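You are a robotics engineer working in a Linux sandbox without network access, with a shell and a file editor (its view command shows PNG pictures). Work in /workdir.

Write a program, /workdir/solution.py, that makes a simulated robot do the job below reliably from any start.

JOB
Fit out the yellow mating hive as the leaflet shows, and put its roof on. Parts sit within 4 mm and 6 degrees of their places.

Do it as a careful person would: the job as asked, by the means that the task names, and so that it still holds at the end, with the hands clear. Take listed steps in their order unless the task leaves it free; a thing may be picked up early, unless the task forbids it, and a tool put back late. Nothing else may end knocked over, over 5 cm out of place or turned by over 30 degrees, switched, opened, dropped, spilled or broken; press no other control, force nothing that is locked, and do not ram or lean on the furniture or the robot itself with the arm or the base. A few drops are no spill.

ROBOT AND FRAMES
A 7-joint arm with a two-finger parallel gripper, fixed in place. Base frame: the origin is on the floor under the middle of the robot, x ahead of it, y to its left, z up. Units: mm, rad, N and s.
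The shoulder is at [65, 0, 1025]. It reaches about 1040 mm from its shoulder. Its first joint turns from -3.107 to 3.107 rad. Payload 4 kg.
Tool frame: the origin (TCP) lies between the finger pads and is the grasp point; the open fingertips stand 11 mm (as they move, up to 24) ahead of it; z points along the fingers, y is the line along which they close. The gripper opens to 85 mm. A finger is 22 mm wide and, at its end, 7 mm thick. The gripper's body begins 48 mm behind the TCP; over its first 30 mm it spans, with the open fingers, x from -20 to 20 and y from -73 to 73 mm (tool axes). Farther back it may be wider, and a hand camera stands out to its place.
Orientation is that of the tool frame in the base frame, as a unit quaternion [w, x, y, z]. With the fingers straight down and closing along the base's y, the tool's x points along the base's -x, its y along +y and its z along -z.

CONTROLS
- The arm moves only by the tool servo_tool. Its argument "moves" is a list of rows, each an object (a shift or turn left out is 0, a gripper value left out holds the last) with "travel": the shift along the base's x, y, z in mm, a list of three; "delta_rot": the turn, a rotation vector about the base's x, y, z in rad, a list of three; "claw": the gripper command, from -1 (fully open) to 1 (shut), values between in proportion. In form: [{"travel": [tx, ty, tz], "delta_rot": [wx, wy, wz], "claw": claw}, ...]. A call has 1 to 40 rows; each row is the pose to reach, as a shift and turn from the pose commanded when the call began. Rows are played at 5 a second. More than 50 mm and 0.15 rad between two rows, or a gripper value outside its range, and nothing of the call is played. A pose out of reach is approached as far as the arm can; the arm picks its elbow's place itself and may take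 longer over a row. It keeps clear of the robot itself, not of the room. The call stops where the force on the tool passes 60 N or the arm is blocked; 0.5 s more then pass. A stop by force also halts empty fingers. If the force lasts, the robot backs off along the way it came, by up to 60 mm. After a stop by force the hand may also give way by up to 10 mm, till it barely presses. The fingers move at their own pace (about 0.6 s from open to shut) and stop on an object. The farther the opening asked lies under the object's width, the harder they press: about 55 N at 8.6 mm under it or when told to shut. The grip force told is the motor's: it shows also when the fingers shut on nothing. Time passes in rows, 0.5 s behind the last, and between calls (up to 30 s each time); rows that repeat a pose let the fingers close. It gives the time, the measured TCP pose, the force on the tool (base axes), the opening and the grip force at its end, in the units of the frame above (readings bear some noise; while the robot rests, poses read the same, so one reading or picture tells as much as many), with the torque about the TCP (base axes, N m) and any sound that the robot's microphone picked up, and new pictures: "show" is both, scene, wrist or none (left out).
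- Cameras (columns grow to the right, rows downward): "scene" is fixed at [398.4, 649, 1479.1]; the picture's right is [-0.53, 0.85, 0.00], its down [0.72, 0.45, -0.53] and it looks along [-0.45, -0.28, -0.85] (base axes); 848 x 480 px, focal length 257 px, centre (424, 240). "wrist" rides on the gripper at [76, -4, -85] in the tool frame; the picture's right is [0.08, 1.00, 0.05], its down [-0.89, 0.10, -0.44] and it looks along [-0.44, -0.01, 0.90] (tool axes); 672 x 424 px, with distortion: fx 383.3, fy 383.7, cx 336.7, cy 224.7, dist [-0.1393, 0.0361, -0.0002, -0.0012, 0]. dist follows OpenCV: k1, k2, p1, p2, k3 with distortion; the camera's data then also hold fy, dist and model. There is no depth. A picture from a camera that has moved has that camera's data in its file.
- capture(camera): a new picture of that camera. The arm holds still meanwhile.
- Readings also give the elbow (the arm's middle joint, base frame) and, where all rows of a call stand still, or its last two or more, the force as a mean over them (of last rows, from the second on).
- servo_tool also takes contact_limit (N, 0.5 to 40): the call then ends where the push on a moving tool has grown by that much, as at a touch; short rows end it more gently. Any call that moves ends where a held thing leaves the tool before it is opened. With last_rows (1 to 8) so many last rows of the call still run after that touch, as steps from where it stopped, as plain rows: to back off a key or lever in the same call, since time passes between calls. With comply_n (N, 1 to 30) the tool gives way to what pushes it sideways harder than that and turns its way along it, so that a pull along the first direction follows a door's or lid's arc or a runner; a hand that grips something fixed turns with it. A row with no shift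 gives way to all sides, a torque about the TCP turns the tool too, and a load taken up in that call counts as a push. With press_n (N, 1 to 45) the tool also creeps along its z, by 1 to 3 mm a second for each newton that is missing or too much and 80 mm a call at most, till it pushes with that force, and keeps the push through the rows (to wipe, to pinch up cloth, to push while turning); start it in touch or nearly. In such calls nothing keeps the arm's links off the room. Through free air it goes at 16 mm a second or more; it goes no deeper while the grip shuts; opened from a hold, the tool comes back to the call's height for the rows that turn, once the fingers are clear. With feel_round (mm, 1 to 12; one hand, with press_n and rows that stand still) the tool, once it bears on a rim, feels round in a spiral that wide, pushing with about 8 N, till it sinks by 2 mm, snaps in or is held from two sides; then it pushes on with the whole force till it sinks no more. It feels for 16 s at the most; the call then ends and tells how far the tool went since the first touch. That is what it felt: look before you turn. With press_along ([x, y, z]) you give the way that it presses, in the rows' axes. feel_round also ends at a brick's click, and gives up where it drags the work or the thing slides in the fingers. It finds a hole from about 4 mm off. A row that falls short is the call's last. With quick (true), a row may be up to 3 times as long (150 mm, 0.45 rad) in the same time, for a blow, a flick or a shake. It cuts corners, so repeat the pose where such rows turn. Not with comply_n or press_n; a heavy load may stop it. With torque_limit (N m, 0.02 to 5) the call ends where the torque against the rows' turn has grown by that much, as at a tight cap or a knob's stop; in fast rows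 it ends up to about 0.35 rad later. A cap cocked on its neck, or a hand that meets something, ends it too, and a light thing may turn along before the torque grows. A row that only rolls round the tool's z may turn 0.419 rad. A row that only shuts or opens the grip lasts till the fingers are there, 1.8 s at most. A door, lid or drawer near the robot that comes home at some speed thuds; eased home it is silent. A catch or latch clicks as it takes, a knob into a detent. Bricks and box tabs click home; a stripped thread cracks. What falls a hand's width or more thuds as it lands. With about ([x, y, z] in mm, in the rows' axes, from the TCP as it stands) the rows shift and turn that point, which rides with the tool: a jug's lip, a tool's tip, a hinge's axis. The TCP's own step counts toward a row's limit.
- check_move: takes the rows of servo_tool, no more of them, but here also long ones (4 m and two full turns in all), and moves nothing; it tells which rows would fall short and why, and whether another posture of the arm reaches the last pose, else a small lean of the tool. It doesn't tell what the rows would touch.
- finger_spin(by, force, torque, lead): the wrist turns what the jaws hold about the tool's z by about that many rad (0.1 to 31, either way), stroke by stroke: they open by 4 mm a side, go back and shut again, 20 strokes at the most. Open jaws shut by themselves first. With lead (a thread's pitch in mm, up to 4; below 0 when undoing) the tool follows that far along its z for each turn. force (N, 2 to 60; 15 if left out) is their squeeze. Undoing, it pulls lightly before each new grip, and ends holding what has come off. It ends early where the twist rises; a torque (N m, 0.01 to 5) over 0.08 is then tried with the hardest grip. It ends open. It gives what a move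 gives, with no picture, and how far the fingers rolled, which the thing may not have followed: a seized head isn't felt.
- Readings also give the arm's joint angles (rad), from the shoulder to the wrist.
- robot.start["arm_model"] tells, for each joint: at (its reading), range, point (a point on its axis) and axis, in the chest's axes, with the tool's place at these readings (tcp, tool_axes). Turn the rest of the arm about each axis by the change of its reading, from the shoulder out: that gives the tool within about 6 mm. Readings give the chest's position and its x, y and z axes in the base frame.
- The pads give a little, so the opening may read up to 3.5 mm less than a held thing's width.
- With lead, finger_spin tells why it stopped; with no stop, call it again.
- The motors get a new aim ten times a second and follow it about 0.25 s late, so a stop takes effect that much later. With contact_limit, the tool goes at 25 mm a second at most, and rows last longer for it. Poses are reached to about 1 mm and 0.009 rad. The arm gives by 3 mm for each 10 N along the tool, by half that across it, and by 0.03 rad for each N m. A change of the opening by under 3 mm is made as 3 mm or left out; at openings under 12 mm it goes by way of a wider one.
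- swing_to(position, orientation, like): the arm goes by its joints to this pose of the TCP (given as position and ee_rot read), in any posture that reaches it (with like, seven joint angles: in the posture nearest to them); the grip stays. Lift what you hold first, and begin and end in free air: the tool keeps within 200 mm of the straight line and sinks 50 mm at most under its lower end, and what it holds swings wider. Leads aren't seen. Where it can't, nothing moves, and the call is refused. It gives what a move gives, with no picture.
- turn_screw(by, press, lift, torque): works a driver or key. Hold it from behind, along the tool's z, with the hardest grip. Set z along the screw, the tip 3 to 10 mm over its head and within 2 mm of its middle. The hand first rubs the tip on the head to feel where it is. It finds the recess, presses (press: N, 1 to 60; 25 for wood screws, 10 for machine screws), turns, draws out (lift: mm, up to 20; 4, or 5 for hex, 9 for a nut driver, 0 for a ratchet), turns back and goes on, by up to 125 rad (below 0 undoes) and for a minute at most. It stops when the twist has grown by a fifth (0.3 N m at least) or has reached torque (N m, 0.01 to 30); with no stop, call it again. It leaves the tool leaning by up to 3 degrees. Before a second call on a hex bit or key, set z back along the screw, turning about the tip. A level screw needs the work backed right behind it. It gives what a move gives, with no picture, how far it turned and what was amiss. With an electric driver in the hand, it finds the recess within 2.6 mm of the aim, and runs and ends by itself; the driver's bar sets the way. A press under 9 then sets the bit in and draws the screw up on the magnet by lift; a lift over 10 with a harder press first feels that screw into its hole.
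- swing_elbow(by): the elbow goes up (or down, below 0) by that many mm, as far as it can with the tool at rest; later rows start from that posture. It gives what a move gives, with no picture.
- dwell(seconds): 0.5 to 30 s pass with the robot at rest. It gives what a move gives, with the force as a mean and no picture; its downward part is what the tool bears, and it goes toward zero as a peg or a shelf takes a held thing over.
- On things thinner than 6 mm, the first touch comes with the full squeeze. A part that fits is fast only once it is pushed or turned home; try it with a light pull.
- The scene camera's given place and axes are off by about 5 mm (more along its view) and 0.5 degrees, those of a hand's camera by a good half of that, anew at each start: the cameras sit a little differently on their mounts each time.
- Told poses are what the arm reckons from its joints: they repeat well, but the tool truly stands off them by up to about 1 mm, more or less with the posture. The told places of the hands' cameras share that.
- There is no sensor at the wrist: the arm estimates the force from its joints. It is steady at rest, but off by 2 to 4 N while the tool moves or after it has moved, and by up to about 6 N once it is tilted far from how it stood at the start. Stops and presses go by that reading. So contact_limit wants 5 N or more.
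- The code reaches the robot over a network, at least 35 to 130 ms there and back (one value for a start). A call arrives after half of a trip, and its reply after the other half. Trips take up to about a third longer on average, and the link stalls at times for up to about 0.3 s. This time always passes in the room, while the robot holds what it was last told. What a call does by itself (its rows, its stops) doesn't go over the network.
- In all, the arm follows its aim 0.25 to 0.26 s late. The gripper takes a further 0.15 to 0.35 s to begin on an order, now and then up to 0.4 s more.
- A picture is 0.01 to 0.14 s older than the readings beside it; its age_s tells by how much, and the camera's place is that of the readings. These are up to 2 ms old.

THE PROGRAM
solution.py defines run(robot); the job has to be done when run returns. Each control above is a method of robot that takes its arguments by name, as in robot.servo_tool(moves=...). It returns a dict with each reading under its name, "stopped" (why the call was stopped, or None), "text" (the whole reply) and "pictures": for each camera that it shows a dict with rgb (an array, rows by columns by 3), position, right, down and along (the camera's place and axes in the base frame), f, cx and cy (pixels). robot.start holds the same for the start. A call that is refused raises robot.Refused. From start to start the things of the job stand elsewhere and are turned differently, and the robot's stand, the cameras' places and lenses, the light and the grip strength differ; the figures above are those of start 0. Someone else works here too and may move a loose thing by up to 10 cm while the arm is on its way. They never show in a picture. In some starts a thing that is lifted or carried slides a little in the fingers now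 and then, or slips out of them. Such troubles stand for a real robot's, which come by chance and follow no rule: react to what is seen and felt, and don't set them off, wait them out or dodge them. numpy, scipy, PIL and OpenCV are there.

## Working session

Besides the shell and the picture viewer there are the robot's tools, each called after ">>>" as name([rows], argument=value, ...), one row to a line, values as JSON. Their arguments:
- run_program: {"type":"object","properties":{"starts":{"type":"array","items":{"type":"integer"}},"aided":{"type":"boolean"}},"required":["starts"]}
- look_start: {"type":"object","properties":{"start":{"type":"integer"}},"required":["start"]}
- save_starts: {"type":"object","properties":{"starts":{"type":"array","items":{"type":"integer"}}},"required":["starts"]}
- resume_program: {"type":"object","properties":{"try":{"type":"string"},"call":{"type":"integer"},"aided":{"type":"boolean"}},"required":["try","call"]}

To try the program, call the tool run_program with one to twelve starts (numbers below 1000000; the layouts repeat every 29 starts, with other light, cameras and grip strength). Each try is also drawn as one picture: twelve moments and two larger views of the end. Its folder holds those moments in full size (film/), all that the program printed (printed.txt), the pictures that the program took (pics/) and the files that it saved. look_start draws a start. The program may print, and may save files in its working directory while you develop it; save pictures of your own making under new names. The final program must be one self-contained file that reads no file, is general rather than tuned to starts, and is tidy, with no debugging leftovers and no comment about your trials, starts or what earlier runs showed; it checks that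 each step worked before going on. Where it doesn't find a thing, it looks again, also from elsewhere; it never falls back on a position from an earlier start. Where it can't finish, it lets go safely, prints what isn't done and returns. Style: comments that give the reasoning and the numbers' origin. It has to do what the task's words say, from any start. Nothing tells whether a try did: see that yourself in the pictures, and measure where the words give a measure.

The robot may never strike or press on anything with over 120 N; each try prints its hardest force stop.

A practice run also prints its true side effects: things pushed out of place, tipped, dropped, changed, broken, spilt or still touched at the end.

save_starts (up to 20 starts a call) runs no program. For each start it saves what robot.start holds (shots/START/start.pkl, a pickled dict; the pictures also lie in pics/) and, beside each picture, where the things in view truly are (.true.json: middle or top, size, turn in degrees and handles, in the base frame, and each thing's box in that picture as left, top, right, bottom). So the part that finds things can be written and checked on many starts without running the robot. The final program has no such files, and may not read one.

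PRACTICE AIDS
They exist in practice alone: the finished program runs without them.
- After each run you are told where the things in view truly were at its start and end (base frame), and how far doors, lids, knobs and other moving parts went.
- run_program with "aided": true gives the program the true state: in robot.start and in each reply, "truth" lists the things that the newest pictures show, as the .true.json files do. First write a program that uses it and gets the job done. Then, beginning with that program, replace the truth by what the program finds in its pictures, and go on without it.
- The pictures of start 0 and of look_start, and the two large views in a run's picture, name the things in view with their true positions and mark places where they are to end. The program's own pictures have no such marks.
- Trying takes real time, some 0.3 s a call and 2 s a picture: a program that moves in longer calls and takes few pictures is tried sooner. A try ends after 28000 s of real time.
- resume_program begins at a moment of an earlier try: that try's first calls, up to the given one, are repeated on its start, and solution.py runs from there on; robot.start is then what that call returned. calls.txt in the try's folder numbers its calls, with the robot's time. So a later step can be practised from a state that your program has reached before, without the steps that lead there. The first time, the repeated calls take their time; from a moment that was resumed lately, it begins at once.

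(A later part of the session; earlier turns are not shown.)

View /workdir/v/a.png

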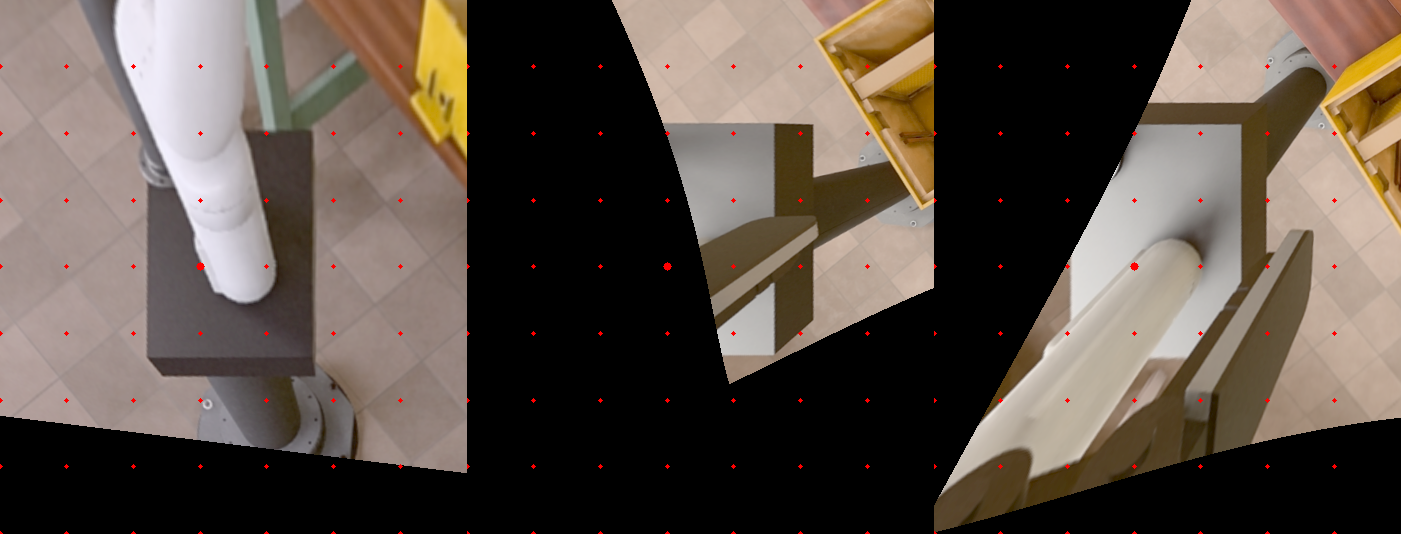

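```bash
cd /workdir && ls -la . src dev && cat build.sh && cat src/a_head.py src/b_shapes.py
```

```text
.:
total 124
drwxr-xr-x  9 agent agent  4096 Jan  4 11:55 .
drwxr-xr-x 22 root  root   4096 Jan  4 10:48 ..
-rwxr-xr-x  1 agent agent   197 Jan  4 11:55 build.sh
drwxr-xr-x  3 agent agent  4096 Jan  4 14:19 dev
drwxr-xr-x  2 agent agent  4096 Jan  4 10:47 pics
drwxr-xr-x 96 agent agent  4096 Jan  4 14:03 runs
drwxr-xr-x 42 agent agent  4096 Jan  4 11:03 shots
-rw-r--r--  1 agent agent 85487 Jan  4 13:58 solution.py
drwxr-xr-x  2 agent agent  4096 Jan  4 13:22 src
drwxr-xr-x  3 agent agent  4096 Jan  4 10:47 start0
drwxr-xr-x  2 agent agent  4096 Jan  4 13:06 v

dev:
total 256
drwxr-xr-x 3 agent agent 4096 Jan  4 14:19 .
drwxr-xr-x 9 agent agent 4096 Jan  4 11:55 ..
-rw-r--r-- 1 agent agent 2313 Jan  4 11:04 base.py
drwxr-xr-x 4 agent agent 4096 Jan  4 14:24 cache
-rw-r--r-- 1 agent agent  583 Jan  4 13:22 cal0.py
-rw-r--r-- 1 agent agent 1366 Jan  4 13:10 cal1.py
-rw-r--r-- 1 agent agent 1098 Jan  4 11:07 common.py
-rw-r--r-- 1 agent agent 6790 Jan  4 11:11 dims.py
-rw-r--r-- 1 agent agent 2676 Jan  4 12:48 e1.py
-rw-r--r-- 1 agent agent  312 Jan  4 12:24 ed.py
-rw-r--r-- 1 agent agent 5476 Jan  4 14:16 f1.py
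-rw-r--r-- 1 agent agent  955 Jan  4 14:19 f2.py
-rw-r--r-- 1 agent agent  803 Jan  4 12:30 hand.py
-rw-r--r-- 1 agent agent  767 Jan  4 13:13 hue.py
-rw-r--r-- 1 agent agent 2571 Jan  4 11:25 ik_tail.txt
-rw-r--r-- 1 agent agent  813 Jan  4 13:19 knob.py
-rw-r--r-- 1 agent agent  718 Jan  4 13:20 leaf.py
-rwxr-xr-x 1 agent agent 1153 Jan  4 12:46 lg.sh
-rw-r--r-- 1 agent agent 6162 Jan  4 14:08 lib.py
-rw-r--r-- 1 agent agent 1681 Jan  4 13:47 mkres.py
-rw-r--r-- 1 agent agent 1122 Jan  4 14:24 o1
-rw-r--r-- 1 agent agent 1038 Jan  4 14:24 o2
-rw-r--r-- 1 agent agent  204 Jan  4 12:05 one.py
-rw-r--r-- 1 agent agent 1107 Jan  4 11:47 p1.py
-rw-r--r-- 1 agent agent 1721 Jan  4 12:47 p2.py
-rw-r--r-- 1 agent agent 2080 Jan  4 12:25 p3.py
-rw-r--r-- 1 agent agent 1182 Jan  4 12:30 p4.py
-rw-r--r-- 1 agent agent  310 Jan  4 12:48 p5.py
-rw-r--r-- 1 agent agent  561 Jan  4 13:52 pics.py
-rw-r--r-- 1 agent agent 2559 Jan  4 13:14 reg.py
-rw-r--r-- 1 agent agent  991 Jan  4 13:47 restore.py
-rw-r--r-- 1 agent agent  479 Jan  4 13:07 show.py
-rw-r--r-- 1 agent agent  585 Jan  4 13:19 show2.py
-rw-r--r-- 1 agent agent 1995 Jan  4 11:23 survey_tail.txt
-rw-r--r-- 1 agent agent 1401 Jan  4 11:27 t1.py
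-rw-r--r-- 1 agent agent  558 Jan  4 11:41 t10.py
-rw-r--r-- 1 agent agent  501 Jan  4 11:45 t11.py
-rw-r--r-- 1 agent agent  170 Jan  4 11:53 t12.py
-rw-r--r-- 1 agent agent  567 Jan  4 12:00 t13.py
-rw-r--r-- 1 agent agent  346 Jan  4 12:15 t14.py
-rw-r--r-- 1 agent agent  295 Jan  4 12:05 t15.py
-rw-r--r-- 1 agent agent 1613 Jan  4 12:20 t16.py
-rw-r--r-- 1 agent agent  324 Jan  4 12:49 t17.py
-rw-r--r-- 1 agent agent  484 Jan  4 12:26 t18.py
-rw-r--r-- 1 agent agent  563 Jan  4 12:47 t19.py
-rw-r--r-- 1 agent agent 2347 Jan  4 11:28 t2.py
-rw-r--r-- 1 agent agent 3087 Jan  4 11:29 t3.py
-rw-r--r-- 1 agent agent 1844 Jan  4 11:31 t4.py
-rw-r--r-- 1 agent agent  571 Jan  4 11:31 t5.py
-rw-r--r-- 1 agent agent 1502 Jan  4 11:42 t6.py
-rw-r--r-- 1 agent agent  691 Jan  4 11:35 t7.py
-rw-r--r-- 1 agent agent  433 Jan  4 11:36 t8.py
-rw-r--r-- 1 agent agent 1227 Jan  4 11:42 t9.py
-rw-r--r-- 1 agent agent 2989 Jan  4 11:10 tri.py
-rw-r--r-- 1 agent agent 4556 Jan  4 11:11 vis0.py
-rw-r--r-- 1 agent agent 7656 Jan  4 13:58 wrap.py
-rw-r--r-- 1 agent agent  924 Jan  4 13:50 x0.py
-rw-r--r-- 1 agent agent 1722 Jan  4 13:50 x1.py
-rw-r--r-- 1 agent agent 1952 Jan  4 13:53 x2.py

src:
total 104
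drwxr-xr-x 2 agent agent  4096 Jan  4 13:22 .
drwxr-xr-x 9 agent agent  4096 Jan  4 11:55 ..
-rw-r--r-- 1 agent agent  2143 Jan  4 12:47 a_head.py
-rw-r--r-- 1 agent agent  9815 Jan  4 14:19 b_shapes.py
-rw-r--r-- 1 agent agent 16681 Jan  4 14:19 c_sight.py
-rw-r--r-- 1 agent agent 18103 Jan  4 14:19 d_scene.py
-rw-r--r-- 1 agent agent  8167 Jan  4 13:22 e_arm.py
-rw-r--r-- 1 agent agent 13481 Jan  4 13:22 f_plan.py
-rw-r--r-- 1 agent agent 14420 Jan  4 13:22 g_job.py
#!/bin/sh
cd /workdir
if [ "$1" = clean ]; then cat src/*.py > solution.py; else cat src/*.py dev/wrap.py $1 > solution.py; fi
python -c "import ast;ast.parse(open('/workdir/solution.py').read())"
"""Fits out the mating hive in the leaflet's order: queen excluder, feeder, three frames,
entrance slide, crown board, roof.

Every thing is known as a union of boxes, and is located by fitting the edges of that shape to
the pictures. The same fits calibrate the cameras. Grips are chosen by checking candidates
against a model of the arm and the hand. Units are mm, rad, N and s; a pose is a 4 x 4 matrix.
"""
import contextlib
import copy
import functools
import itertools
from collections import namedtuple

import cv2
import numpy as np
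from scipy.spatial.transform import Rotation

X, Y, Z = np.eye(3)


# ------------------------------------------------------------------------------------ poses

def unit(v):
    return v / np.maximum(np.linalg.norm(v, axis=-1, keepdims=True), 1e-9)


def wrap(angle):
    return (angle + np.pi) % (2 * np.pi) - np.pi


def pose(place=(0, 0, 0), axes=np.eye(3)):
    T = np.eye(4)
    T[:3, :3], T[:3, 3] = axes, place
    return T


def turn(vector, about=(0, 0, 0)):
    """The pose that turns by a rotation vector about a point."""
    R = cv2.Rodrigues(np.asarray(vector, float))[0]
    return pose(about - R @ about, R)


def swing(a, b):
    """The least rotation vector that takes the direction a to the direction b."""
    return unit(np.cross(a, b)) * np.arccos(np.clip(unit(a) @ unit(b), -1, 1))


def inverse(T):
    return pose(-T[:3, :3].T @ T[:3, 3], T[:3, :3].T)


def apply(T, points):
    return np.asarray(points, float) @ T[:3, :3].T + T[:3, 3]


def difference(A, B):
    """Shift and rotation vector, in base axes, that lead from pose A to pose B."""
    return B[:3, 3] - A[:3, 3], Rotation.from_matrix(B[:3, :3] @ A[:3, :3].T).as_rotvec()


def moved(T, shift=(0, 0, 0), rotation=(0, 0, 0)):
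    return pose(T[:3, 3] + shift, turn(rotation)[:3, :3] @ T[:3, :3])


def standing(place, yaw):
    return moved(pose(place), rotation=yaw * Z)


def yaw_of(T):
    return np.arctan2(T[1, 0], T[0, 0])


def level(angle):
    return np.array([np.cos(angle), np.sin(angle), 0])


def square(axes):
    """The nearest true rotation."""
    U, _, V = np.linalg.svd(axes)
    return U @ V


# ----------------------------------------------------------------------------------- shapes

class Shape:
    """A union of boxes, each given as (x span, y span, z span[, material])."""

    def __init__(self, boxes):
        spans = np.sort(np.array([box[:3] for box in boxes], float), axis=2)
        self.lo, self.hi = spans[..., 0], spans[..., 1]
        self.material = np.array([box[3] if len(box) > 3 else 0 for box in boxes])
        self.corners = np.array([c for box in spans for c in itertools.product(*box)])
        self.middle = (self.lo.min(0) + self.hi.max(0)) / 2
        self.radius = np.linalg.norm(self.corners - self.middle, axis=1).max()

    def hides(self, eye, points):
        """Which of the points lie behind the shape, seen from the eye."""
        rays = points - eye
        rays = np.where(abs(rays) < 1e-9, 1e-9, rays)[:, None]
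        a, b = (self.lo - eye) / rays, (self.hi - eye) / rays
        enter, leave = np.minimum(a, b).max(2), np.maximum(a, b).min(2)
        return ((0 < enter) & (enter < np.minimum(leave, 1))).any(1)


class Model(Shape):
    """A shape with points, some 5 mm apart, on those edges that can show in a picture."""

    def __init__(self, boxes, least=1):
        super().__init__(boxes)
        samples = {}
        for (lo, hi), a, i, j in itertools.product(zip(self.lo, self.hi), range(3), (0, 1), (0, 1)):
            along, u, v = np.roll(np.eye(3), -a, axis=0)
            start = lo + (hi - lo) * (i * u + j * v)
            u, v = u * (2 * i - 1), v * (2 * j - 1)
            quarters = np.array([-u - v, u - v, u + v, v - u])
            count = max(int((hi[a] - lo[a]) / 5) + 1, least)
            for step in (np.arange(count) + 0.5) / count:
                point = start + step * (hi - lo) * along
                probes = (point + 0.05 * quarters)[:, None]
                inside = ((probes > self.lo) & (probes < self.hi)).all(2)
                filled = inside.any(1)
                flush = filled.sum() == 2 and np.ptp(self.material[inside.argmax(1)][filled]) == 0
                if not (flush or filled.all()):
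                    samples[tuple(point.round(1))] = (
                        point, along, u, v, unit(quarters[~filled].sum(0)), filled.sum() == 1)
        # u and v are the normals of the two faces that meet at the edge.
        self.points, self.along, self.u, self.v, self.out, self.convex = map(
            np.array, zip(*samples.values()))
        self.points -= 0.35 * self.out * self.convex[:, None]     # outer edges are a little blunt

    def aspects(self):
        """For a 9 x 9 x 9 grid of directions, how well each edge point shows from there."""
        def weights(side):
            silhouette = (self.u @ side) * (self.v @ side) < 0
            return ~self.hides(self.middle + 350 * side, self.points + 0.75 * self.out) * (0.5 + 0.5 * silhouette)

        return np.reshape([weights(unit(np.array(cell) - 3.99)) for cell in np.ndindex(9, 9, 9)], (9, 9, 9, -1))

    def scaled(self, size):
        twin = copy.copy(self)
        for name in ('lo', 'hi', 'corners', 'middle', 'radius', 'points'):
            setattr(twin, name, getattr(self, name) * size)
        return twin


class Thing:
    """A shape at a pose."""

    def __init__(self, kind, shape, T):
        self.kind, self.shape, self.T = kind, shape, T
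        self.holder = None      # the thing in which it has been set
        self.found = True       # else the pose is no more than a guess

    def at(self, T):
        return Thing(self.kind, self.shape, T)

    @property
    def middle(self):
        return apply(self.T, self.shape.middle)

    @property
    def heights(self):
        return apply(self.T, self.shape.corners)[:, 2]

    def hides(self, eye, points):
        back = inverse(self.T)
        return self.shape.hides(apply(back, eye), apply(back, points))

    def gap(self, other):
        """A lower bound of the distance to another thing, by separating axes; below 0 they overlap."""
        a, b = self.shape, other.shape
        rough = np.linalg.norm(self.middle - other.middle) - a.radius - b.radius
        if rough > 40:
            return rough
        T = inverse(self.T) @ other.T
        axes = np.vstack([np.eye(3), T[:3, :3].T, np.cross(np.eye(3)[:, None], T[:3, :3].T).reshape(9, 3)])
        axes = unit(axes[np.linalg.norm(axes, axis=1) > 1e-3]).T
        apart = abs(((a.lo + a.hi) / 2 @ axes)[:, None] - apply(T, (b.lo + b.hi) / 2) @ axes)
        reach = ((a.hi - a.lo) @ abs(axes))[:, None] + (b.hi - b.lo) @ abs(T[:3, :3].T @ axes)
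        return (apart - reach / 2).max(2).min()


def span(half, middle=0):
    return middle - half, middle + half


# The kit's measures were taken from close pictures, and are given for its largest size. All of
# it comes at one common size between 0.92 and 1, which the program measures. Each origin lies
# in the middle of the thing's underside. The hive's x points to the feeder's end, and its
# entrance is on the side of -y.
RIM, LEDGE, NOTCH, FLOOR = 116, 110, 100, 10          # heights in the hive
NOTCHES, GROOVE, ENTRANCE = (-80, -40, 0), 28, -40    # places along the hive
WALL, GUIDE_GAP, GUIDE_TOP = 69.6, 4.6, 45            # the outer wall and the slide's guides
SLOT_FLOOR, SLOT_TOP, SHORT_SLOT = 6, 28, -70         # the slotted block
SIDES = (-1, 1)


def hive_boxes():
    boxes = [(span(112), span(WALL), (0, FLOOR)),
             (span(40, ENTRANCE), (-WALL, -WALL - 30), (0, FLOOR))]
    ends = [-100] + [x + s * 12 for x in NOTCHES for s in SIDES] + [100]
    lip = -WALL - GUIDE_GAP
    for s in SIDES:
        lining = (s * 57.5, s * 65.5)
        boxes += [((s * 108, s * 112), span(WALL), (FLOOR, RIM)),
                  (span(108), (s * 65.5, s * WALL), (FLOOR, RIM)),
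                  ((s * 100, s * 108), span(65.5), (FLOOR, LEDGE), 1),
                  (span(100), lining, (FLOOR, NOTCH), 1),
                  (span(2.4, ENTRANCE + s * 25.8), (-WALL, lip), (FLOOR, GUIDE_TOP), 2),
                  (span(5.1, ENTRANCE + s * 23.1), (lip, lip - 3.3), (FLOOR, GUIDE_TOP), 2)]
        boxes += [(ends[i:i + 2], lining, (NOTCH, LEDGE), 1) for i in (0, 2, 4, 6)]
        boxes += [(span(2.5, GROOVE + k * 5), (s * 51.5, s * 57.5), (FLOOR, 92), 2) for k in SIDES]
    return boxes


def stand_boxes():
    boxes = [(span(85), span(69.5), (0, 8))]
    for s in SIDES:
        rail = (s * 57.5, s * 69.5)
        boxes += [(span(7, k * 78), rail, (8, 86)) for k in SIDES] + [(span(85), rail, (86, 99))]
        boxes += [(x, rail, (99, 104)) for x in ((-85, -68), (-42, -13), (13, 42), (68, 85))]
    return boxes


MODELS = {
    'hive': Model(hive_boxes()),
    'stand': Model(stand_boxes()),
    'block': Model([(span(40), span(105), (0, SLOT_FLOOR))]
                   + [(span(6.2, s * 7.95), (-19.5, 104.5), (SLOT_FLOOR, SLOT_TOP)) for s in SIDES]
                   + [(span(30), span(6.2, SHORT_SLOT + s * 7.95), (SLOT_FLOOR, SLOT_TOP))
                      for s in SIDES]),
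    'excluder': Model([(span(1.5), span(56), (0, 97))], least=5),      # held, it shows edge on
    'feeder': Model([(span(29), span(55), (0, 27)), (span(26), span(6), (27, 92))]
                    + [(span(1.5, s * 27.5), span(55), (27, 70)) for s in SIDES]
                    + [(span(26), span(1.5, s * 53.5), (27, 70)) for s in SIDES]),
    'frame': Model([(span(11), span(64.5), (78, 88)), (span(8), span(53), (0, 5)),
                    (span(1), span(47), (5, 78), 1)]
                   + [(span(8), span(3, s * 50), (5, 78)) for s in SIDES]),
    'slide': Model([(span(22), span(1.5), (0, 84)), (span(8), (-17.8, -1.5), (67, 83))]),
    'crown board': Model([(span(106.5), span(64), (0, 5)), (span(40), span(9), (5, 19), 1)]),
    'roof': Model([(span(119), span(76.5), (27, 34)), (span(122), span(79.5), (34, 35)), (span(60), span(11), (35, 53))]
                  + [(span(2, s * 117), span(76.5), (0, 27)) for s in SIDES]
                  + [(span(115), span(2, s * 74.5), (0, 27)) for s in SIDES]),
}

PAD, PAD_THICK, PAD_LONG, WIDEST = 11, 7, 38, 85      # a finger pad (half width), the opening


def tip_ahead(opening):
    """How far the fingertips stand ahead of the TCP: they swing on 57 mm links, from the given
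    11 mm when open to 24 mm when shut."""
    return min(24.0, np.sqrt(57 ** 2 - (opening / 2 - 5) ** 2) - 32)


@functools.lru_cache(None)
def hand_shape(opening, lens, pads=True):
    """The hand in the tool's frame: given measures, and beyond them what the scene camera shows."""
    tip, half = tip_ahead(opening), opening / 2
    boxes = [(span(14.5), span(max(half + 31, 66)), (-92, tip - 62)),     # outer finger links
             (span(20), span(max(half + 8, 30)), (-92, tip - 62)),         # inner ones
             (span(27), span(38), (-90, -78)),                             # the round, tapering body
             (span(39), span(26), (-125, -90)), (span(31), span(41), (-125, -90)),
             (span(46), span(46), (-350, -125)),
             ((-62, -39), span(18), (-130, -80)),                          # plug
             (span(48), (46, 84), (-200, -130)),                           # sensor housing
             ((39, lens[0] + 26), span(17, lens[1]), (-135, lens[2] - 12)),
             (span(20, lens[0]), span(17, lens[1]), (lens[2] - 12, lens[2] + 6))]   # camera
    for s in SIDES:
        boxes += [(span(wide), (s * max(half - inward, 0), s * (half + out)), (tip - 62, tip - back))
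                  for wide, inward, out, back in ((20, 15, 0, 52), (20, 0, 21, PAD_LONG), (14.5, 0, 34, PAD_LONG))]
        if pads:
            boxes += [(span(PAD), (s * half, s * (half + PAD_THICK)), (tip - PAD_LONG, tip)),
                      (span(8), (s * half, s * (half + 13)), (tip - PAD_LONG, tip - 5.5))]     # its backing
    return Shape(boxes)
```

```bash
cd /workdir && cat src/c_sight.py src/d_scene.py
```

```text
# ---------------------------------------------------------------- fitting shapes to pictures

# The two strongly coloured parts: two colour ratios (as logarithms) that mark them; the least that
# these reach from afar and from close by, where grazing sight pales the excluder; and what an edge
# still counts without a change of colour, as a bench may be as red as the slide.
HUES = {'excluder': (((-1, 1, 0), (0, 1, -1)), 0.08, -0.2, 0),
        'slide': (((1, -1, 0), (1, 0, -1)), 0.3, 0.3, 0.6)}


def logarithm(light):
    """In logarithms an edge has the same contrast in light and shade. The offset quiets the grain."""
    return np.log(np.maximum(light, 0) + 25)


class View:
    """A picture of the hand's camera, with what may hide something in it: the hand with its
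    load as they stood then, and the things."""

    def __init__(self, picture, hand, things):
        self.hand, self.things = hand, things
        axes = square(np.column_stack([picture['right'], picture['down'], picture['along']]))
        self.T = self.told = pose(picture['position'], axes)
        self.focus = np.array([picture['f'], picture.get('fy', picture['f'])])
        self.centre = np.array([picture['cx'], picture['cy']]) - 0.5    # to pixel middles
        self.distortion = picture.get('dist', np.zeros(5))
        self.image = cv2.GaussianBlur(np.float32(picture['rgb']), (0, 0), 0.6)

    def project(self, points):
        p = apply(inverse(self.T), points)
        x, y = np.moveaxis(p[..., :2] / np.maximum(p[..., 2:], 1), -1, 0)
        k1, k2, p1, p2, k3 = self.distortion
        r = np.minimum(x * x + y * y, 3.5)       # the polynomial holds only within the picture
        k = 1 + r * (k1 + r * (k2 + r * k3)) + 2 * np.clip(p1 * y + p2 * x, -0.02, 0.02)
        return np.stack([x * k + p2 * r, y * k + p1 * r], -1) * self.focus + self.centre

    def sees(self, points, things):
        pixels = self.project(points)
        seen = ((pixels > 4) & (pixels < np.array(self.image.shape[1::-1]) - 5)).all(1)
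        seen &= (points - self.T[:3, 3]) @ self.T[:3, 2] > 20
        for thing in things:
            if seen.any():
                seen[seen] = ~thing.hides(self.T[:3, 3], points[seen])
        return seen

    def light(self, pixels):
        return cv2.remap(self.image, np.float32(pixels), None, cv2.INTER_CUBIC,
                         borderMode=cv2.BORDER_REPLICATE)


class Outline:
    """Those edge points of a thing that show in a view, and what the picture holds across them."""

    def __init__(self, view, thing):
        self.view, self.thing = view, thing
        shape = thing.shape
        others = [other for other in view.hand + view.things if other.found and other.shape is not shape]
        points = apply(thing.T, shape.points + 0.75 * shape.out)
        # Other things are given some slack, as the poses of things in touch may overlap a little.
        self.seen = view.sees(points, [thing]) & view.sees(points + 4 * unit(view.T[:3, 3] - points), others)
        rays = apply(inverse(thing.T), view.T[:3, 3]) - shape.points
        silhouette = shape.convex & ((rays * shape.u).sum(1) * (rays * shape.v).sum(1) < 0)
        self.weight = np.where(silhouette, 1, 0.5)[self.seen]     # creases show by shading only
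        if thing.kind in HUES:
            beyond = shape.points + 0.75 * shape.out - 0.5 * rays
            self.contour = (silhouette & ~shape.hides(shape.points[0] + rays[0], beyond))[self.seen]
            self.weight *= np.where(self.contour, 1, 0.5)
        # A point counts by the pixels that it stands for, so edges seen end on count little.
        self.distance = np.linalg.norm(rays[self.seen], axis=1)
        pixels = 5 * view.focus[0] * np.linalg.norm(np.cross(shape.along, rays)[self.seen], axis=1) / self.distance ** 2
        self.weight *= np.minimum(pixels / 4, np.sqrt(pixels / 4))

    def project(self):
        """Brings the pixels up to date, and the gain: pixels across the edge for 1 mm of shift."""
        shape, T = self.thing.shape, self.thing.T
        self.points = apply(T, shape.points[self.seen])
        self.pixels = self.view.project(self.points)
        slopes = (self.view.project(self.points[:, None] + 0.1 * np.eye(3)) - self.pixels[:, None]) * 10
        self.tangent = unit(np.einsum('ni,nij->nj', shape.along[self.seen] @ T[:3, :3].T, slopes))
        self.normal = self.tangent[:, ::-1] * (-1, 1)
        self.gain = np.einsum('nij,nj->ni', slopes, self.normal)
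        return self

    def leverage(self, frame):
        """Pixels across the edge for a shift along, and a turn about, each axis of a frame."""
        torque = np.cross(self.points - frame[:3, 3], self.gain)
        return np.hstack([self.gain @ frame[:3, :3], torque @ frame[:3, :3]])

    def peaks(self, reach):
        """In half pixels from -reach to reach across each edge point: how clear an edge the
        picture has there (0 to 1), and its exact offset."""
        steps = np.arange(-reach - 2, reach + 2.1, 0.5)
        across = self.pixels[:, None] + steps[:, None] * self.normal[:, None]
        light = sum(self.view.light(across + s * self.tangent[:, None]) for s in (-1.5, 0, 1.5)) / 3
        change = np.linalg.norm(light[:, 4:-2] - light[:, 2:-4], axis=2)
        a, b, c = change[:, :-2], change[:, 1:-1], change[:, 2:]
        colours = logarithm(light)
        contrast = ((colours[:, 5:-3] - colours[:, 3:-5]) ** 2).sum(2)
        # Grain and wood texture stay under 0.05 a pixel; real edges lie at 0.1 to 0.6.
        clear = ((b > a) & (b >= c)) * contrast / (contrast + 0.07 ** 2)
        if self.thing.kind in HUES:
            # The part's colour has to end at its contour, and to go on across its other edges.
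            ratios, afar, close, plain = HUES[self.thing.kind]
            hue = ((colours + 0.3 * (light > 249)) @ np.float32(ratios).T).min(2)    # allows for overexposure
            outward = (self.thing.shape.out[self.seen] @ self.thing.T[:3, :3].T * self.gain).sum(1) > 0
            inner, outer = np.where(outward[:, None], (hue[:, :-8], hue[:, 8:]), (hue[:, 8:], hue[:, :-8]))
            fall = (inner - outer) / np.maximum(inner, 0.3)
            clear *= inner > np.where(self.distance[:, None] < 220, close, afar)
            clear *= np.clip(np.where(self.contour[:, None], 4 * fall, 2 - 3 * abs(fall)), plain, 1)
        return clear, steps[4:-4] + np.clip(0.25 * (a - c) / np.minimum(a - 2 * b + c, -1e-9), -0.5, 0.5)

    def match(self, reach):
        """For each edge point the weight and the offset of the likeliest edge in the picture."""
        clear, offset = self.project().peaks(reach)
        best = np.arange(len(clear)), (clear * np.exp(-1.4 * (offset / reach) ** 2)).argmax(1)
        return clear[best] * self.weight, offset[best]


def outlines(views, thing):
    return [line for line in (Outline(view, thing) for view in views) if len(line.weight) > 5]


def nudged(T, frame, step):
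    """The pose after a shift and a turn (six numbers) in the axes of a frame."""
    T = frame @ moved(pose(), step[:3], step[3:]) @ inverse(frame) @ T
    return pose(T[:3, 3], square(T[:3, :3]))      # rounding errors would multiply from fit to fit


def robust_step(A, offset, weight, gone, spread, reach):
    """Least squares that discount stray edges. The unknowns have gone that far from their first
    guess, and are expected within spread of it."""
    step = np.zeros(len(spread))
    for _ in range(5):
        trust = weight / (1 + (4 * (offset - A @ step) / reach) ** 2) ** 2
        step = np.linalg.solve(A.T * trust @ A + np.diag(spread ** -2.0),
                               A.T @ (trust * offset) - gone / spread ** 2)
    return step


def search(lines, frame, spread):
    """The step within spread that lays most edge points on edges. A random search that narrows
    down, as least squares alone would settle on a neighbouring parallel edge."""
    A = np.vstack([line.project().leverage(frame) for line in lines]) * spread
    lengths = np.linalg.norm(A, axis=1)
    telling = np.flatnonzero(lengths > 0.1 * lengths.max())
    travel = np.sqrt((lengths[telling] ** 2).mean())
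    reach = int(min(2.2 * travel, 70)) + 3
    clear = np.vstack([line.peaks(reach)[0] * line.weight[:, None] for line in lines])
    random = np.random.default_rng(0)
    some = random.permutation(telling)[:300]
    A, clear = np.float32(2 * A[some]), np.float32(clear[some])
    starts = np.arange(len(A)) * clear.shape[1]
    steps = np.vstack([np.zeros(6), random.uniform(-1, 1, (2000, 6))])
    for width in 0.3 * 0.6 ** np.arange(6):
        blurred = cv2.GaussianBlur(clear, (0, 1), max(1.6, 0.8 * width * travel)).ravel()
        columns = np.clip(np.float32(steps) @ A.T + 2 * reach + 0.5, 0, 4 * reach).astype(int)
        score = blurred[starts + columns].sum(1) * (1 - 0.01 * (steps ** 2).sum(1))     # ties go to short steps
        best = steps[np.argsort(-score)[:30]]
        steps = np.vstack([best, np.repeat(best, 25, 0) + width * random.normal(size=(750, 6))])
        steps = np.clip(steps, -1.2, 1.2)
    return best[0] * spread


def support(lines):
    """The share of the edge points that have an edge of the picture within about a pixel. It is
    taken for the worst of the thing's axes, as a shift along some edges leaves those in place."""
    if not lines:
        return 0
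    clear, offset = np.hstack([line.match(2) for line in lines])
    found, weight = clear * np.exp(-0.5 * offset ** 2), np.hstack([line.weight for line in lines])
    overall = found.sum() / (weight.sum() + 8)      # a few points alone prove nothing
    telling = np.vstack([unit(line.gain @ line.thing.T[:3, :3]) ** 2 for line in lines])
    return min(overall, ((found @ telling + 4 * overall) / (weight @ telling + 4)).min())


def fit(thing, views, spread, frame=None):
    """Moves the thing to where the views show it, and gives the support. spread tells how far
    it may be off, along and about the axes of frame (else the base's, at its middle)."""
    frame = pose(thing.middle) if frame is None else frame
    spread = np.array(spread, float)
    lines = outlines(views, thing)
    if not lines:
        return 0
    gone = search(lines, frame, spread)
    thing.T = nudged(thing.T, frame, gone)
    lines = outlines(views, thing)
    for reach in (4, 3, 2) if lines else ():
        weight, offset = np.hstack([line.match(reach) for line in lines])
        A = np.vstack([line.leverage(frame) for line in lines])
        weight /= 1 + (0.5 * A[:, :3]) ** 2 @ np.ones(3)      # from close by the model's own errors count
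        step = robust_step(A, offset, weight, gone, spread / 2, reach)
        thing.T, gone = nudged(thing.T, frame, step), gone + step
    return support(lines)


def shows(view, thing):
    """The support that a view gives a thing within 2 mm of its pose."""
    before = thing.T
    rating = fit(thing, [view], (2, 2, 2, 0.01, 0.01, 0.01))
    thing.T = before
    return rating


def best_fit(thing, views, trials, frame):
    """Fits a thing from several first guesses, and keeps the best supported pose. Each trial is
    a pose, the spreads of the fits that follow one another, and the support that it forfeits
    for being less likely."""
    rated = []
    for thing.T, spreads, doubt in trials:
        rated.append(([fit(thing, views, spread, frame) for spread in spreads][-1] - doubt, thing.T))
    thing.T = max(rated, key=lambda pair: pair[0])[1]


def looked_up(table, *index):
    """The entries nearest to fractional indices."""
    return table.take(np.ravel_multi_index([np.int32(i + 0.5) for i in index], table.shape, 'clip'))


class Clues:
    """The edges in a view that the known things do not account for, prepared for rating many
    poses of a shape at once. Only places within 300 mm of a point on the bench are considered."""

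    def __init__(self, view, known, around):
        self.view, self.corner = view, around - (310, 310, 10)
        gx, gy = (cv2.Sobel(logarithm(view.image), -1, axis, 1 - axis) / 8 for axis in (1, 0))
        edges = cv2.Canny(np.int16(1000 * gx), np.int16(1000 * gy), 45, 100, L2gradient=True)
        for line in (line for thing in known if thing.kind in MODELS for line in outlines([view], thing)):
            half = line.project().tangent * 3 * view.focus[0] / line.distance[:, None]
            strokes = np.stack([line.pixels - half, line.pixels + half], 1)
            cv2.polylines(edges, np.int32(strokes + 0.5), False, 0, 3)
        # For each of twelve directions, the distance to the nearest edge that runs about that way.
        doubled = np.stack([gy * gy - gx * gx, -2 * gx * gy, gx * gx + gy * gy], 3).sum(2)
        doubled = cv2.GaussianBlur(doubled, (0, 0), 1.5) * edges[..., None]
        self.distances = np.array([
            cv2.distanceTransform(np.uint8(doubled @ (np.cos(a), np.sin(a), -0.8) <= 0), cv2.DIST_L2, 3)
            for a in np.arange(12) * np.pi / 6])
        layers = self.corner + 10 + 10 * np.indices((61, 61, 25)).T.reshape(25, -1, 3)
        self.in_sight = np.pad(np.reshape([view.sees(layer, view.hand + known) for layer in layers], (25, 61, 61)).T, 1)

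    def rate(self, shape, some, poses, slack):
        """For each pose, how well some of the shape's edge points lie within slack mm of the clues."""
        view, R = self.view, poses[:, :3, :3]
        points = shape.points[some] @ R.transpose(0, 2, 1) + poses[:, None, :3, 3]
        pixels = view.project(points)
        across, down = (view.project(points + shape.along[some] @ R.transpose(0, 2, 1)) - pixels).T
        scale = view.focus[0] / np.linalg.norm(view.T[:3, 3] - points, axis=2).T
        side = unit(((view.T[:3, 3] - poses[:, None, :3, 3]) @ R)[:, 0] - shape.middle)
        weight = (looked_up(shape.aspects, *(4 + 4 * side.T), some[:, None])
                  * looked_up(self.in_sight, *(points - self.corner).T / 10)
                  * np.minimum(np.hypot(across, down) / scale, 1))
        direction = np.round(np.arctan2(down, across) * 12 / np.pi) % 12
        off = looked_up(self.distances, direction, *pixels.T[::-1]) / (scale * slack)
        return (weight * (np.maximum(1 - off ** 2, 0) - 0.25)).mean(0)     # chance gives about a quarter


def likely_poses(shape, clues, around, random):
    """Poses in which a fallen shape may lie near a point on the bench. Many random ones are rated,
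    and the best of them are varied again and again, by less each time."""
    count, quarter_turns = 150000, Rotation.create_group('O')
    edge_points = np.flatnonzero(shape.convex)
    centre = shape.points[edge_points].mean(0)

    def toppled(share, count):
        return Rotation.from_rotvec(random.choice(quarter_turns.as_rotvec(), count) * (random.random((count, 1)) < share))

    # It mostly lies roughly on one of its sides, and as often on the bench as on other things.
    turns = (Rotation.from_rotvec(random.normal(size=(count, 3)) * random.uniform(0, 0.7, (count, 1)))
             * Rotation.from_rotvec(random.uniform(0, 2 * np.pi, (count, 1)) * Z) * toppled(0.6, count))
< truncated lines 270-350 >
...os, sin, shade = cv2.split(cv2.warpAffine(layers, spin, best.shape))
        across = cos * np.cos(2 * yaw) + sin * np.sin(2 * yaw)
        score = 0
        for axis, half, side in ((1, a, (1, 2 * b + 1)), (0, b, (2 * a + 1, 1))):
            edge = cv2.blur(across if axis else -across, side)
            rise = cv2.blur(cv2.Sobel(shade, -1, axis, 1 - axis), side) * (0.5 if solid else 0)
            score += sum(np.roll(np.sqrt(np.maximum(edge + s * rise, 0)), s * half, axis) for s in SIDES)
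        contrast = cv2.blur(shade, (2 * a + 1, 2 * b + 1)) - cv2.blur(shade, (2 * a + 25, 2 * b + 25))
        score = cv2.warpAffine(score ** 2 * np.sqrt(0.003 + np.maximum(contrast, 0)), spin, best.shape,
                               flags=cv2.WARP_INVERSE_MAP | cv2.INTER_LINEAR)
        yaws[score > best], best = yaw, np.maximum(best, score)
    while best.max() > 0:
        cell = cv2.minMaxLoc(best)[3]
        yield np.array(cell) * CELL - PLAN, yaws[cell[::-1]]
        cv2.circle(best, cell, 6 + min(a, b) // 2, 0, -1)


def laid(kind, rotation):
    """The pose of a model that is turned so and rests at height 0, its middle over the origin."""
    corners = apply(turn(rotation), MODELS[kind].corners)
    return moved(turn(rotation), -(corners.min(0) + corners.max(0) * (1, 1, 0)) / (2, 2, 1))


# How a thing may rest: its pose under the middle of the rectangle that it shows from above, that
# rectangle's size and height, the thing's tint, and whether the rectangle is solid.
GREY, WOOD, RED, GREEN = (-0.6, 0, 1), (0.5, 0.5, 0), (1, -1, 0), (-1, 1.5, -0.5)
RESTS = {
    'roof': [(pose(), (244, 159), 35, (-1, 0.5, 0.5), True)],
    'crown board': [(pose(), (213, 128), 5, WOOD, True)],
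    'hive': [(pose(), (214, 129), 113, (0, 0, 0), False)],     # some benches are as yellow
    'frame': [(pose((0, 0, 21)), (22, 129), 109, WOOD, True)],
    'stand': [(pose(), (170, 139), 8, GREY, False), (pose(), (170, 127), 101, GREY, False)],
    'feeder': [(pose(), (56, 108), 70, GREY, False)],
    'excluder': [(pose((0, 0, SLOT_FLOOR)), (14, 112), 85, GREEN, True)],
    'block': [(pose(), (80, 210), 6, GREY, True)],
    'slide': [(laid('slide', 1.32 * X), (44, 82), 10, RED, True),      # on its knob
              (laid('slide', -np.pi / 2 * X), (44, 82), 10, RED, True)],
}
# Spreads of a part that rests where it is thought to, and of one that may be caught on something.
CLOSELY, ROUGHLY = np.array([(1.7, 1.7, 1.2, 0.025, 0.025, 0.02), (5, 5, 5, 0.09, 0.09, 0.06)])
ONE_WAY_ROUND = ('hive', 'block', 'slide')
STANDING = ('hive', 'roof', 'crown board', 'feeder', 'stand', 'block')


class Scene:
    """What is known of the bench and the things on it."""

    def __init__(self):
        self.things = []
        self.table = 800      # a cautious guess, until it is measured
        self.bench = []       # places at which there is bench, as things stood there
        self.size = 0.96
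        self.mount_error = pose()      # from the hand camera's told pose to its true one
        self.random = np.random.default_rng(0)

    def all(self, kind):
        return [thing for thing in self.things if thing.kind == kind]

    def make(self, kind, T):
        return Thing(kind, MODELS[kind].scaled(self.size), T)

    def within(self, thing, place, yaw=0):
        """A pose given in the measures of a thing's model."""
        return thing.T @ standing(self.size * np.array(place), yaw)

    def guesses(self, kind, views):
        """Poses at which a thing may be: by what holds it or what it holds, and by its looks."""
        if kind == 'stand':
            yield from (self.within(frame, (0, 0, -21)) for frame in self.all('frame'))
        if kind == 'block':
            for plate in self.all('excluder'):
                for s in SIDES:
                    place = self.within(plate, (0, s * 42.5, 0))[:2, 3]
                    yield standing((*place, self.table), yaw_of(plate.T) + (s > 0) * np.pi)
        for rest, size, height, tint, solid in RESTS[kind]:
            found = rectangles(views, self.size * np.array(size), self.table + self.size * height, tint, solid)
            for place, yaw in itertools.islice(found, 6):
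                for flip in (0, np.pi)[:1 + (kind in ONE_WAY_ROUND)]:
                    yield standing((*place, self.table), yaw + flip) @ pose(self.size * rest[:3, 3], rest[:3, :3])

    def sighting(self, thing, T, views, spread):
        """Fits a twin of a thing from a pose. Gives by how much its support passes what chance may
        give somewhere on the bench, and the twin."""
        others = [other for other in self.things if other.found and other.kind in MODELS and thing not in (other, other.holder)]
        twin = thing.at(T)
        if any(twin.gap(other) < -14 for other in others):
            return -1, twin
        rating = fit(twin, views, spread)
        if thing.kind not in STANDING or twin.T[2, 2] < 0.999:
            rating = fit(twin, views, 2 * CLOSELY)
        # A pose that is mostly hidden may owe its support to the edges of what hides it.
        points = apply(twin.T, twin.shape.points + twin.shape.out)
        shown, whole = (sum(view.sees(points, view.hand + [twin] + hiding).sum() for view in views) for hiding in (others, []))
        if shown < 0.3 * whole or any(twin.gap(other) < -7 for other in others):
            return -1, twin
        return rating - (FAINT if thing.kind in HUES else 0.48) - 0.1 * (thing.kind == 'slide'), twin

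    def confirm(self, things, views):
        """Follows things that have been nudged, and marks those in view that are gone from their places."""
        for thing in things:
            if thing.found and sum(line.weight.sum() for line in outlines(views, thing)) > 20:
                margin, twin = self.sighting(thing, thing.T, views, on_table(7, 0.06))
                thing.found = margin > -0.1
                if thing.found:
                    self.shift(thing, twin.T)

    def find(self, kind, views):
        """Looks all over the bench for the things of a kind that are missing. One that shows nowhere
        keeps its pose."""
        missing = [thing for thing in self.all(kind) if not thing.found]
        spread = on_table(25, 0.3) if kind in ('excluder', 'block') else on_table(14, 0.15)
        rated = [self.sighting(missing[0], T, views, spread) for T in self.guesses(kind, views)] if missing else []
        for margin, twin in sorted(rated, key=lambda pair: -pair[0]):
            if missing and margin > 0 and all(twin.gap(thing) > 0 for thing in self.all(kind) if thing.found):
                nearest = min(missing, key=lambda thing: np.linalg.norm(thing.middle - twin.middle))
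                self.shift(nearest, twin.T)
                missing.remove(nearest)

    def hunt(self, thing, views):
        """Looks for a thing in any pose, near the place where it is thought to be."""
        known = [other for other in self.things if other.found and other is not thing]
        around = np.append(thing.middle[:2], self.table)
        clues = [Clues(view, known, around) for view in views]
        best, edge_points = 0.015 * len(views), np.flatnonzero(thing.shape.convex)
        for T in likely_poses(thing.shape, clues, around, self.random):
            twin = thing.at(T)
            rating = [fit(twin, views, spread) for spread in (2 * ROUGHLY, ROUGHLY, CLOSELY)][-1]
            worth = rating * sum(clue.rate(thing.shape, edge_points, twin.T[None], 2.5)[0] for clue in clues)
            if rating > 0.45 and worth > best:
                best = worth
                self.shift(thing, twin.T)
        return best

    def begin(self, views):
        """Starts afresh from the roof, whose plain outline gives a first measure of everything."""
        def assume(table, size, mount_error, T):
            self.table, self.size, self.mount_error = table, size, mount_error
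            self.things[:] = [self.make('roof', T)]
            for view in views:
                view.T = view.told @ mount_error
            return self.things[0]

        trials, first = [], (table_height(views), 0.96, pose())
        assume(*first, pose())
        for T in list(self.guesses('roof', views)):
            roof = assume(*first, T)
            fit(roof, views, on_table(14, 0.15))
            self.calibrate(views, (8, 8, 6, 4, 3))
            rating = support(outlines(views, roof)) * (abs(self.size - 0.96) < 0.12)
            trials.append((rating, self.table, self.size, self.mount_error, roof.T))
        assume(*max(trials, key=lambda trial: trial[0])[1:])

    def refit(self, thing, views, least=SURE):
        """Brings the pose of a thing up to date. Tells whether enough of it was in view for that."""
        before = thing.T
        if thing.kind in STANDING and abs(before[2, 3] - self.table) < 4 and before[2, 2] > 0.999:
            T = standing((*before[:2, 3], self.table), yaw_of(before))
            trials = [(T, [on_table(4, 0.03)], 0), (T, [on_table(15, 0.1), on_table(3, 0.02)], 0.1)]
        else:
            trials = [(before, [CLOSELY], 0), (before, [on_table(6, 0.06), CLOSELY], 0.05),
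                      (before, [ROUGHLY], 0.09), (moved(before, 6 * Z), [2 * ROUGHLY, CLOSELY], 0.13)]
        best_fit(thing, views, trials, pose(thing.middle))
        # Each view counts by itself, as the thing may have been moved between them.
        ratings = [shows(line.view, thing) for line in outlines(views, thing) if line.weight.sum() > 20]
        T, thing.T = thing.T, before
        if ratings:
            thing.found = min(ratings) > (FAINT if thing.kind in HUES else least)
            if not thing.found:
                raise Trouble(f'the {thing.kind} does not show where it was expected')
            self.shift(thing, T)
        return bool(ratings)

    def shift(self, thing, T):
        """Gives a thing the pose at which it has been found, along with the parts that were set in it."""
        for part in self.things:
            if part.holder is thing:
                part.T = T @ inverse(thing.T) @ part.T
        thing.T, thing.found = T, True

    def find_leaflet(self, views):
        """The leaflet matters as an obstacle: a white board, 410 to 450 mm wide, that roughly faces
        the robot and leans back at 54 degrees. It is sought as the pose at which the pictures are
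        bluer just inside its lower and side edges than just outside."""
        slope = np.array([0, 0.59, 0.81])
        pairs = self.size * np.array([[(x * X + 12 * slope, x * X - 14 * Y) for x in np.linspace(-185, 185, 7)]]
                         + [[(s * 203 * X + up * slope, s * 245 * X + up * slope) for up in range(20, 160, 20)]
                            for s in SIDES])
        random = np.random.default_rng(0)
        trials = random.uniform((550, 0, -0.5), (950, 1.5, 0.5), (30000, 3))
        for width in (25, 15, 8, 4):
            far, bearing, askew = trials.T[..., None]
            places, facings = far * np.exp(1j * bearing), np.exp(1j * (bearing + askew))
            flat = places + facings * (pairs.reshape(-1, 3) @ (-1j, 1, 0))
            points = np.dstack([flat.real, flat.imag, 0 * far + self.table + pairs[..., 2].ravel()])
            contrast = count = 0
            for view in views:
                blue = logarithm(view.light(view.project(points))[..., 2]).reshape(-1, *pairs.shape[:3])
                seen = view.sees(points.reshape(-1, 3), []).reshape(blue.shape).all(3)
                contrast += (np.clip(blue @ (1, -1), -0.4, 0.4) * seen).sum(2)
                count += seen.sum(2)
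            best = trials[np.argsort(-(contrast / (count + 4)).min(1))[:60]]
            trials = np.repeat(best, 40, 0) + width * random.normal(size=(2400, 3)) / (1, 700, 200)
        far, bearing, askew = np.median(best[:20], 0)
        steps = Shape([(span(245), (0.72 * z - 10, 215), (z, z + 29)) for z in range(0, 290, 29)])
        self.things.append(Thing('leaflet', steps, standing(far * level(bearing) + self.table * Z, bearing + askew - np.pi / 2)))

    def align(self, view):
        """Shifts a view onto the things as they are known, for as long as the mount is not."""
        lines = [line for thing in self.things if thing.kind in STANDING for line in outlines([view], thing)]
        if lines:
            frame = pose(np.vstack([line.project().points for line in lines]).mean(0))
            step = search(lines, frame, np.array([14, 14, 14, 0.015, 0.015, 0.02]))
            view.T = nudged(view.T, frame, -step)

    def calibrate(self, views, reaches):
        """Adjusts together the camera's mount, the bench's height, the kit's size and the places
        of the things that stand on the bench. Each view may be off a little by itself, too."""
        things = list({thing: 0 for view in views for thing in view.things if thing.kind in STANDING})
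        first = 8 + 6 * len(views)
        spread = np.array([3] * 3 + [0.006] * 3 + [15, 0.04] + ([0.3] * 3 + [0.0007] * 3) * len(views)
                          + [10, 10, 0.1] * len(things))
        for thing in things:
            thing.T = standing((*thing.T[:2, 3], self.table), yaw_of(thing.T))
        for reach in reaches:
            gone = np.zeros(len(spread))
            gone[:6] = np.hstack(difference(pose(), self.mount_error))
            blocks, matches = [], []
            for v, view in enumerate(views):
                own = slice(8 + 6 * v, 14 + 6 * v)
                gone[own] = np.hstack(difference(pose(), inverse(view.told @ self.mount_error) @ view.T))
                for t, thing in enumerate(things):
                    for line in outlines([view], thing) if thing in view.things else ():
                        matches.append(line.match(reach))
                        A = np.zeros((len(line.weight), len(spread)))
                        A[:, :6] = A[:, own] = -line.leverage(view.T)
                        A[:, 6] = line.gain[:, 2]
                        A[:, 7] = (line.gain * (line.points - thing.T[:3, 3])).sum(1) / self.size
                        A[:, first + 3 * t:first + 3 * t + 3] = line.leverage(thing.T)[:, (0, 1, 5)]
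                        blocks.append(A)
            if not matches:
                return
            weight, offset = np.hstack(matches)
            step = robust_step(np.vstack(blocks), offset, weight, gone, spread, reach)
            self.mount_error = nudged(self.mount_error, self.mount_error, step[:6])
            self.table, self.size = self.table + step[6], self.size + step[7]
            for view, own in zip(views, step[8:first].reshape(-1, 6)):
                view.T = nudged(view.T, view.T, step[:6] + own)
            for thing, (x, y, yaw) in zip(things, step[first:].reshape(-1, 3)):
                thing.T = thing.T @ standing((x, y, 0), yaw)
            for thing in {*things, *self.things}:
                thing.T = moved(thing.T, step[6] * Z)
                if thing.kind in MODELS:
                    thing.shape = MODELS[thing.kind].scaled(self.size)
```

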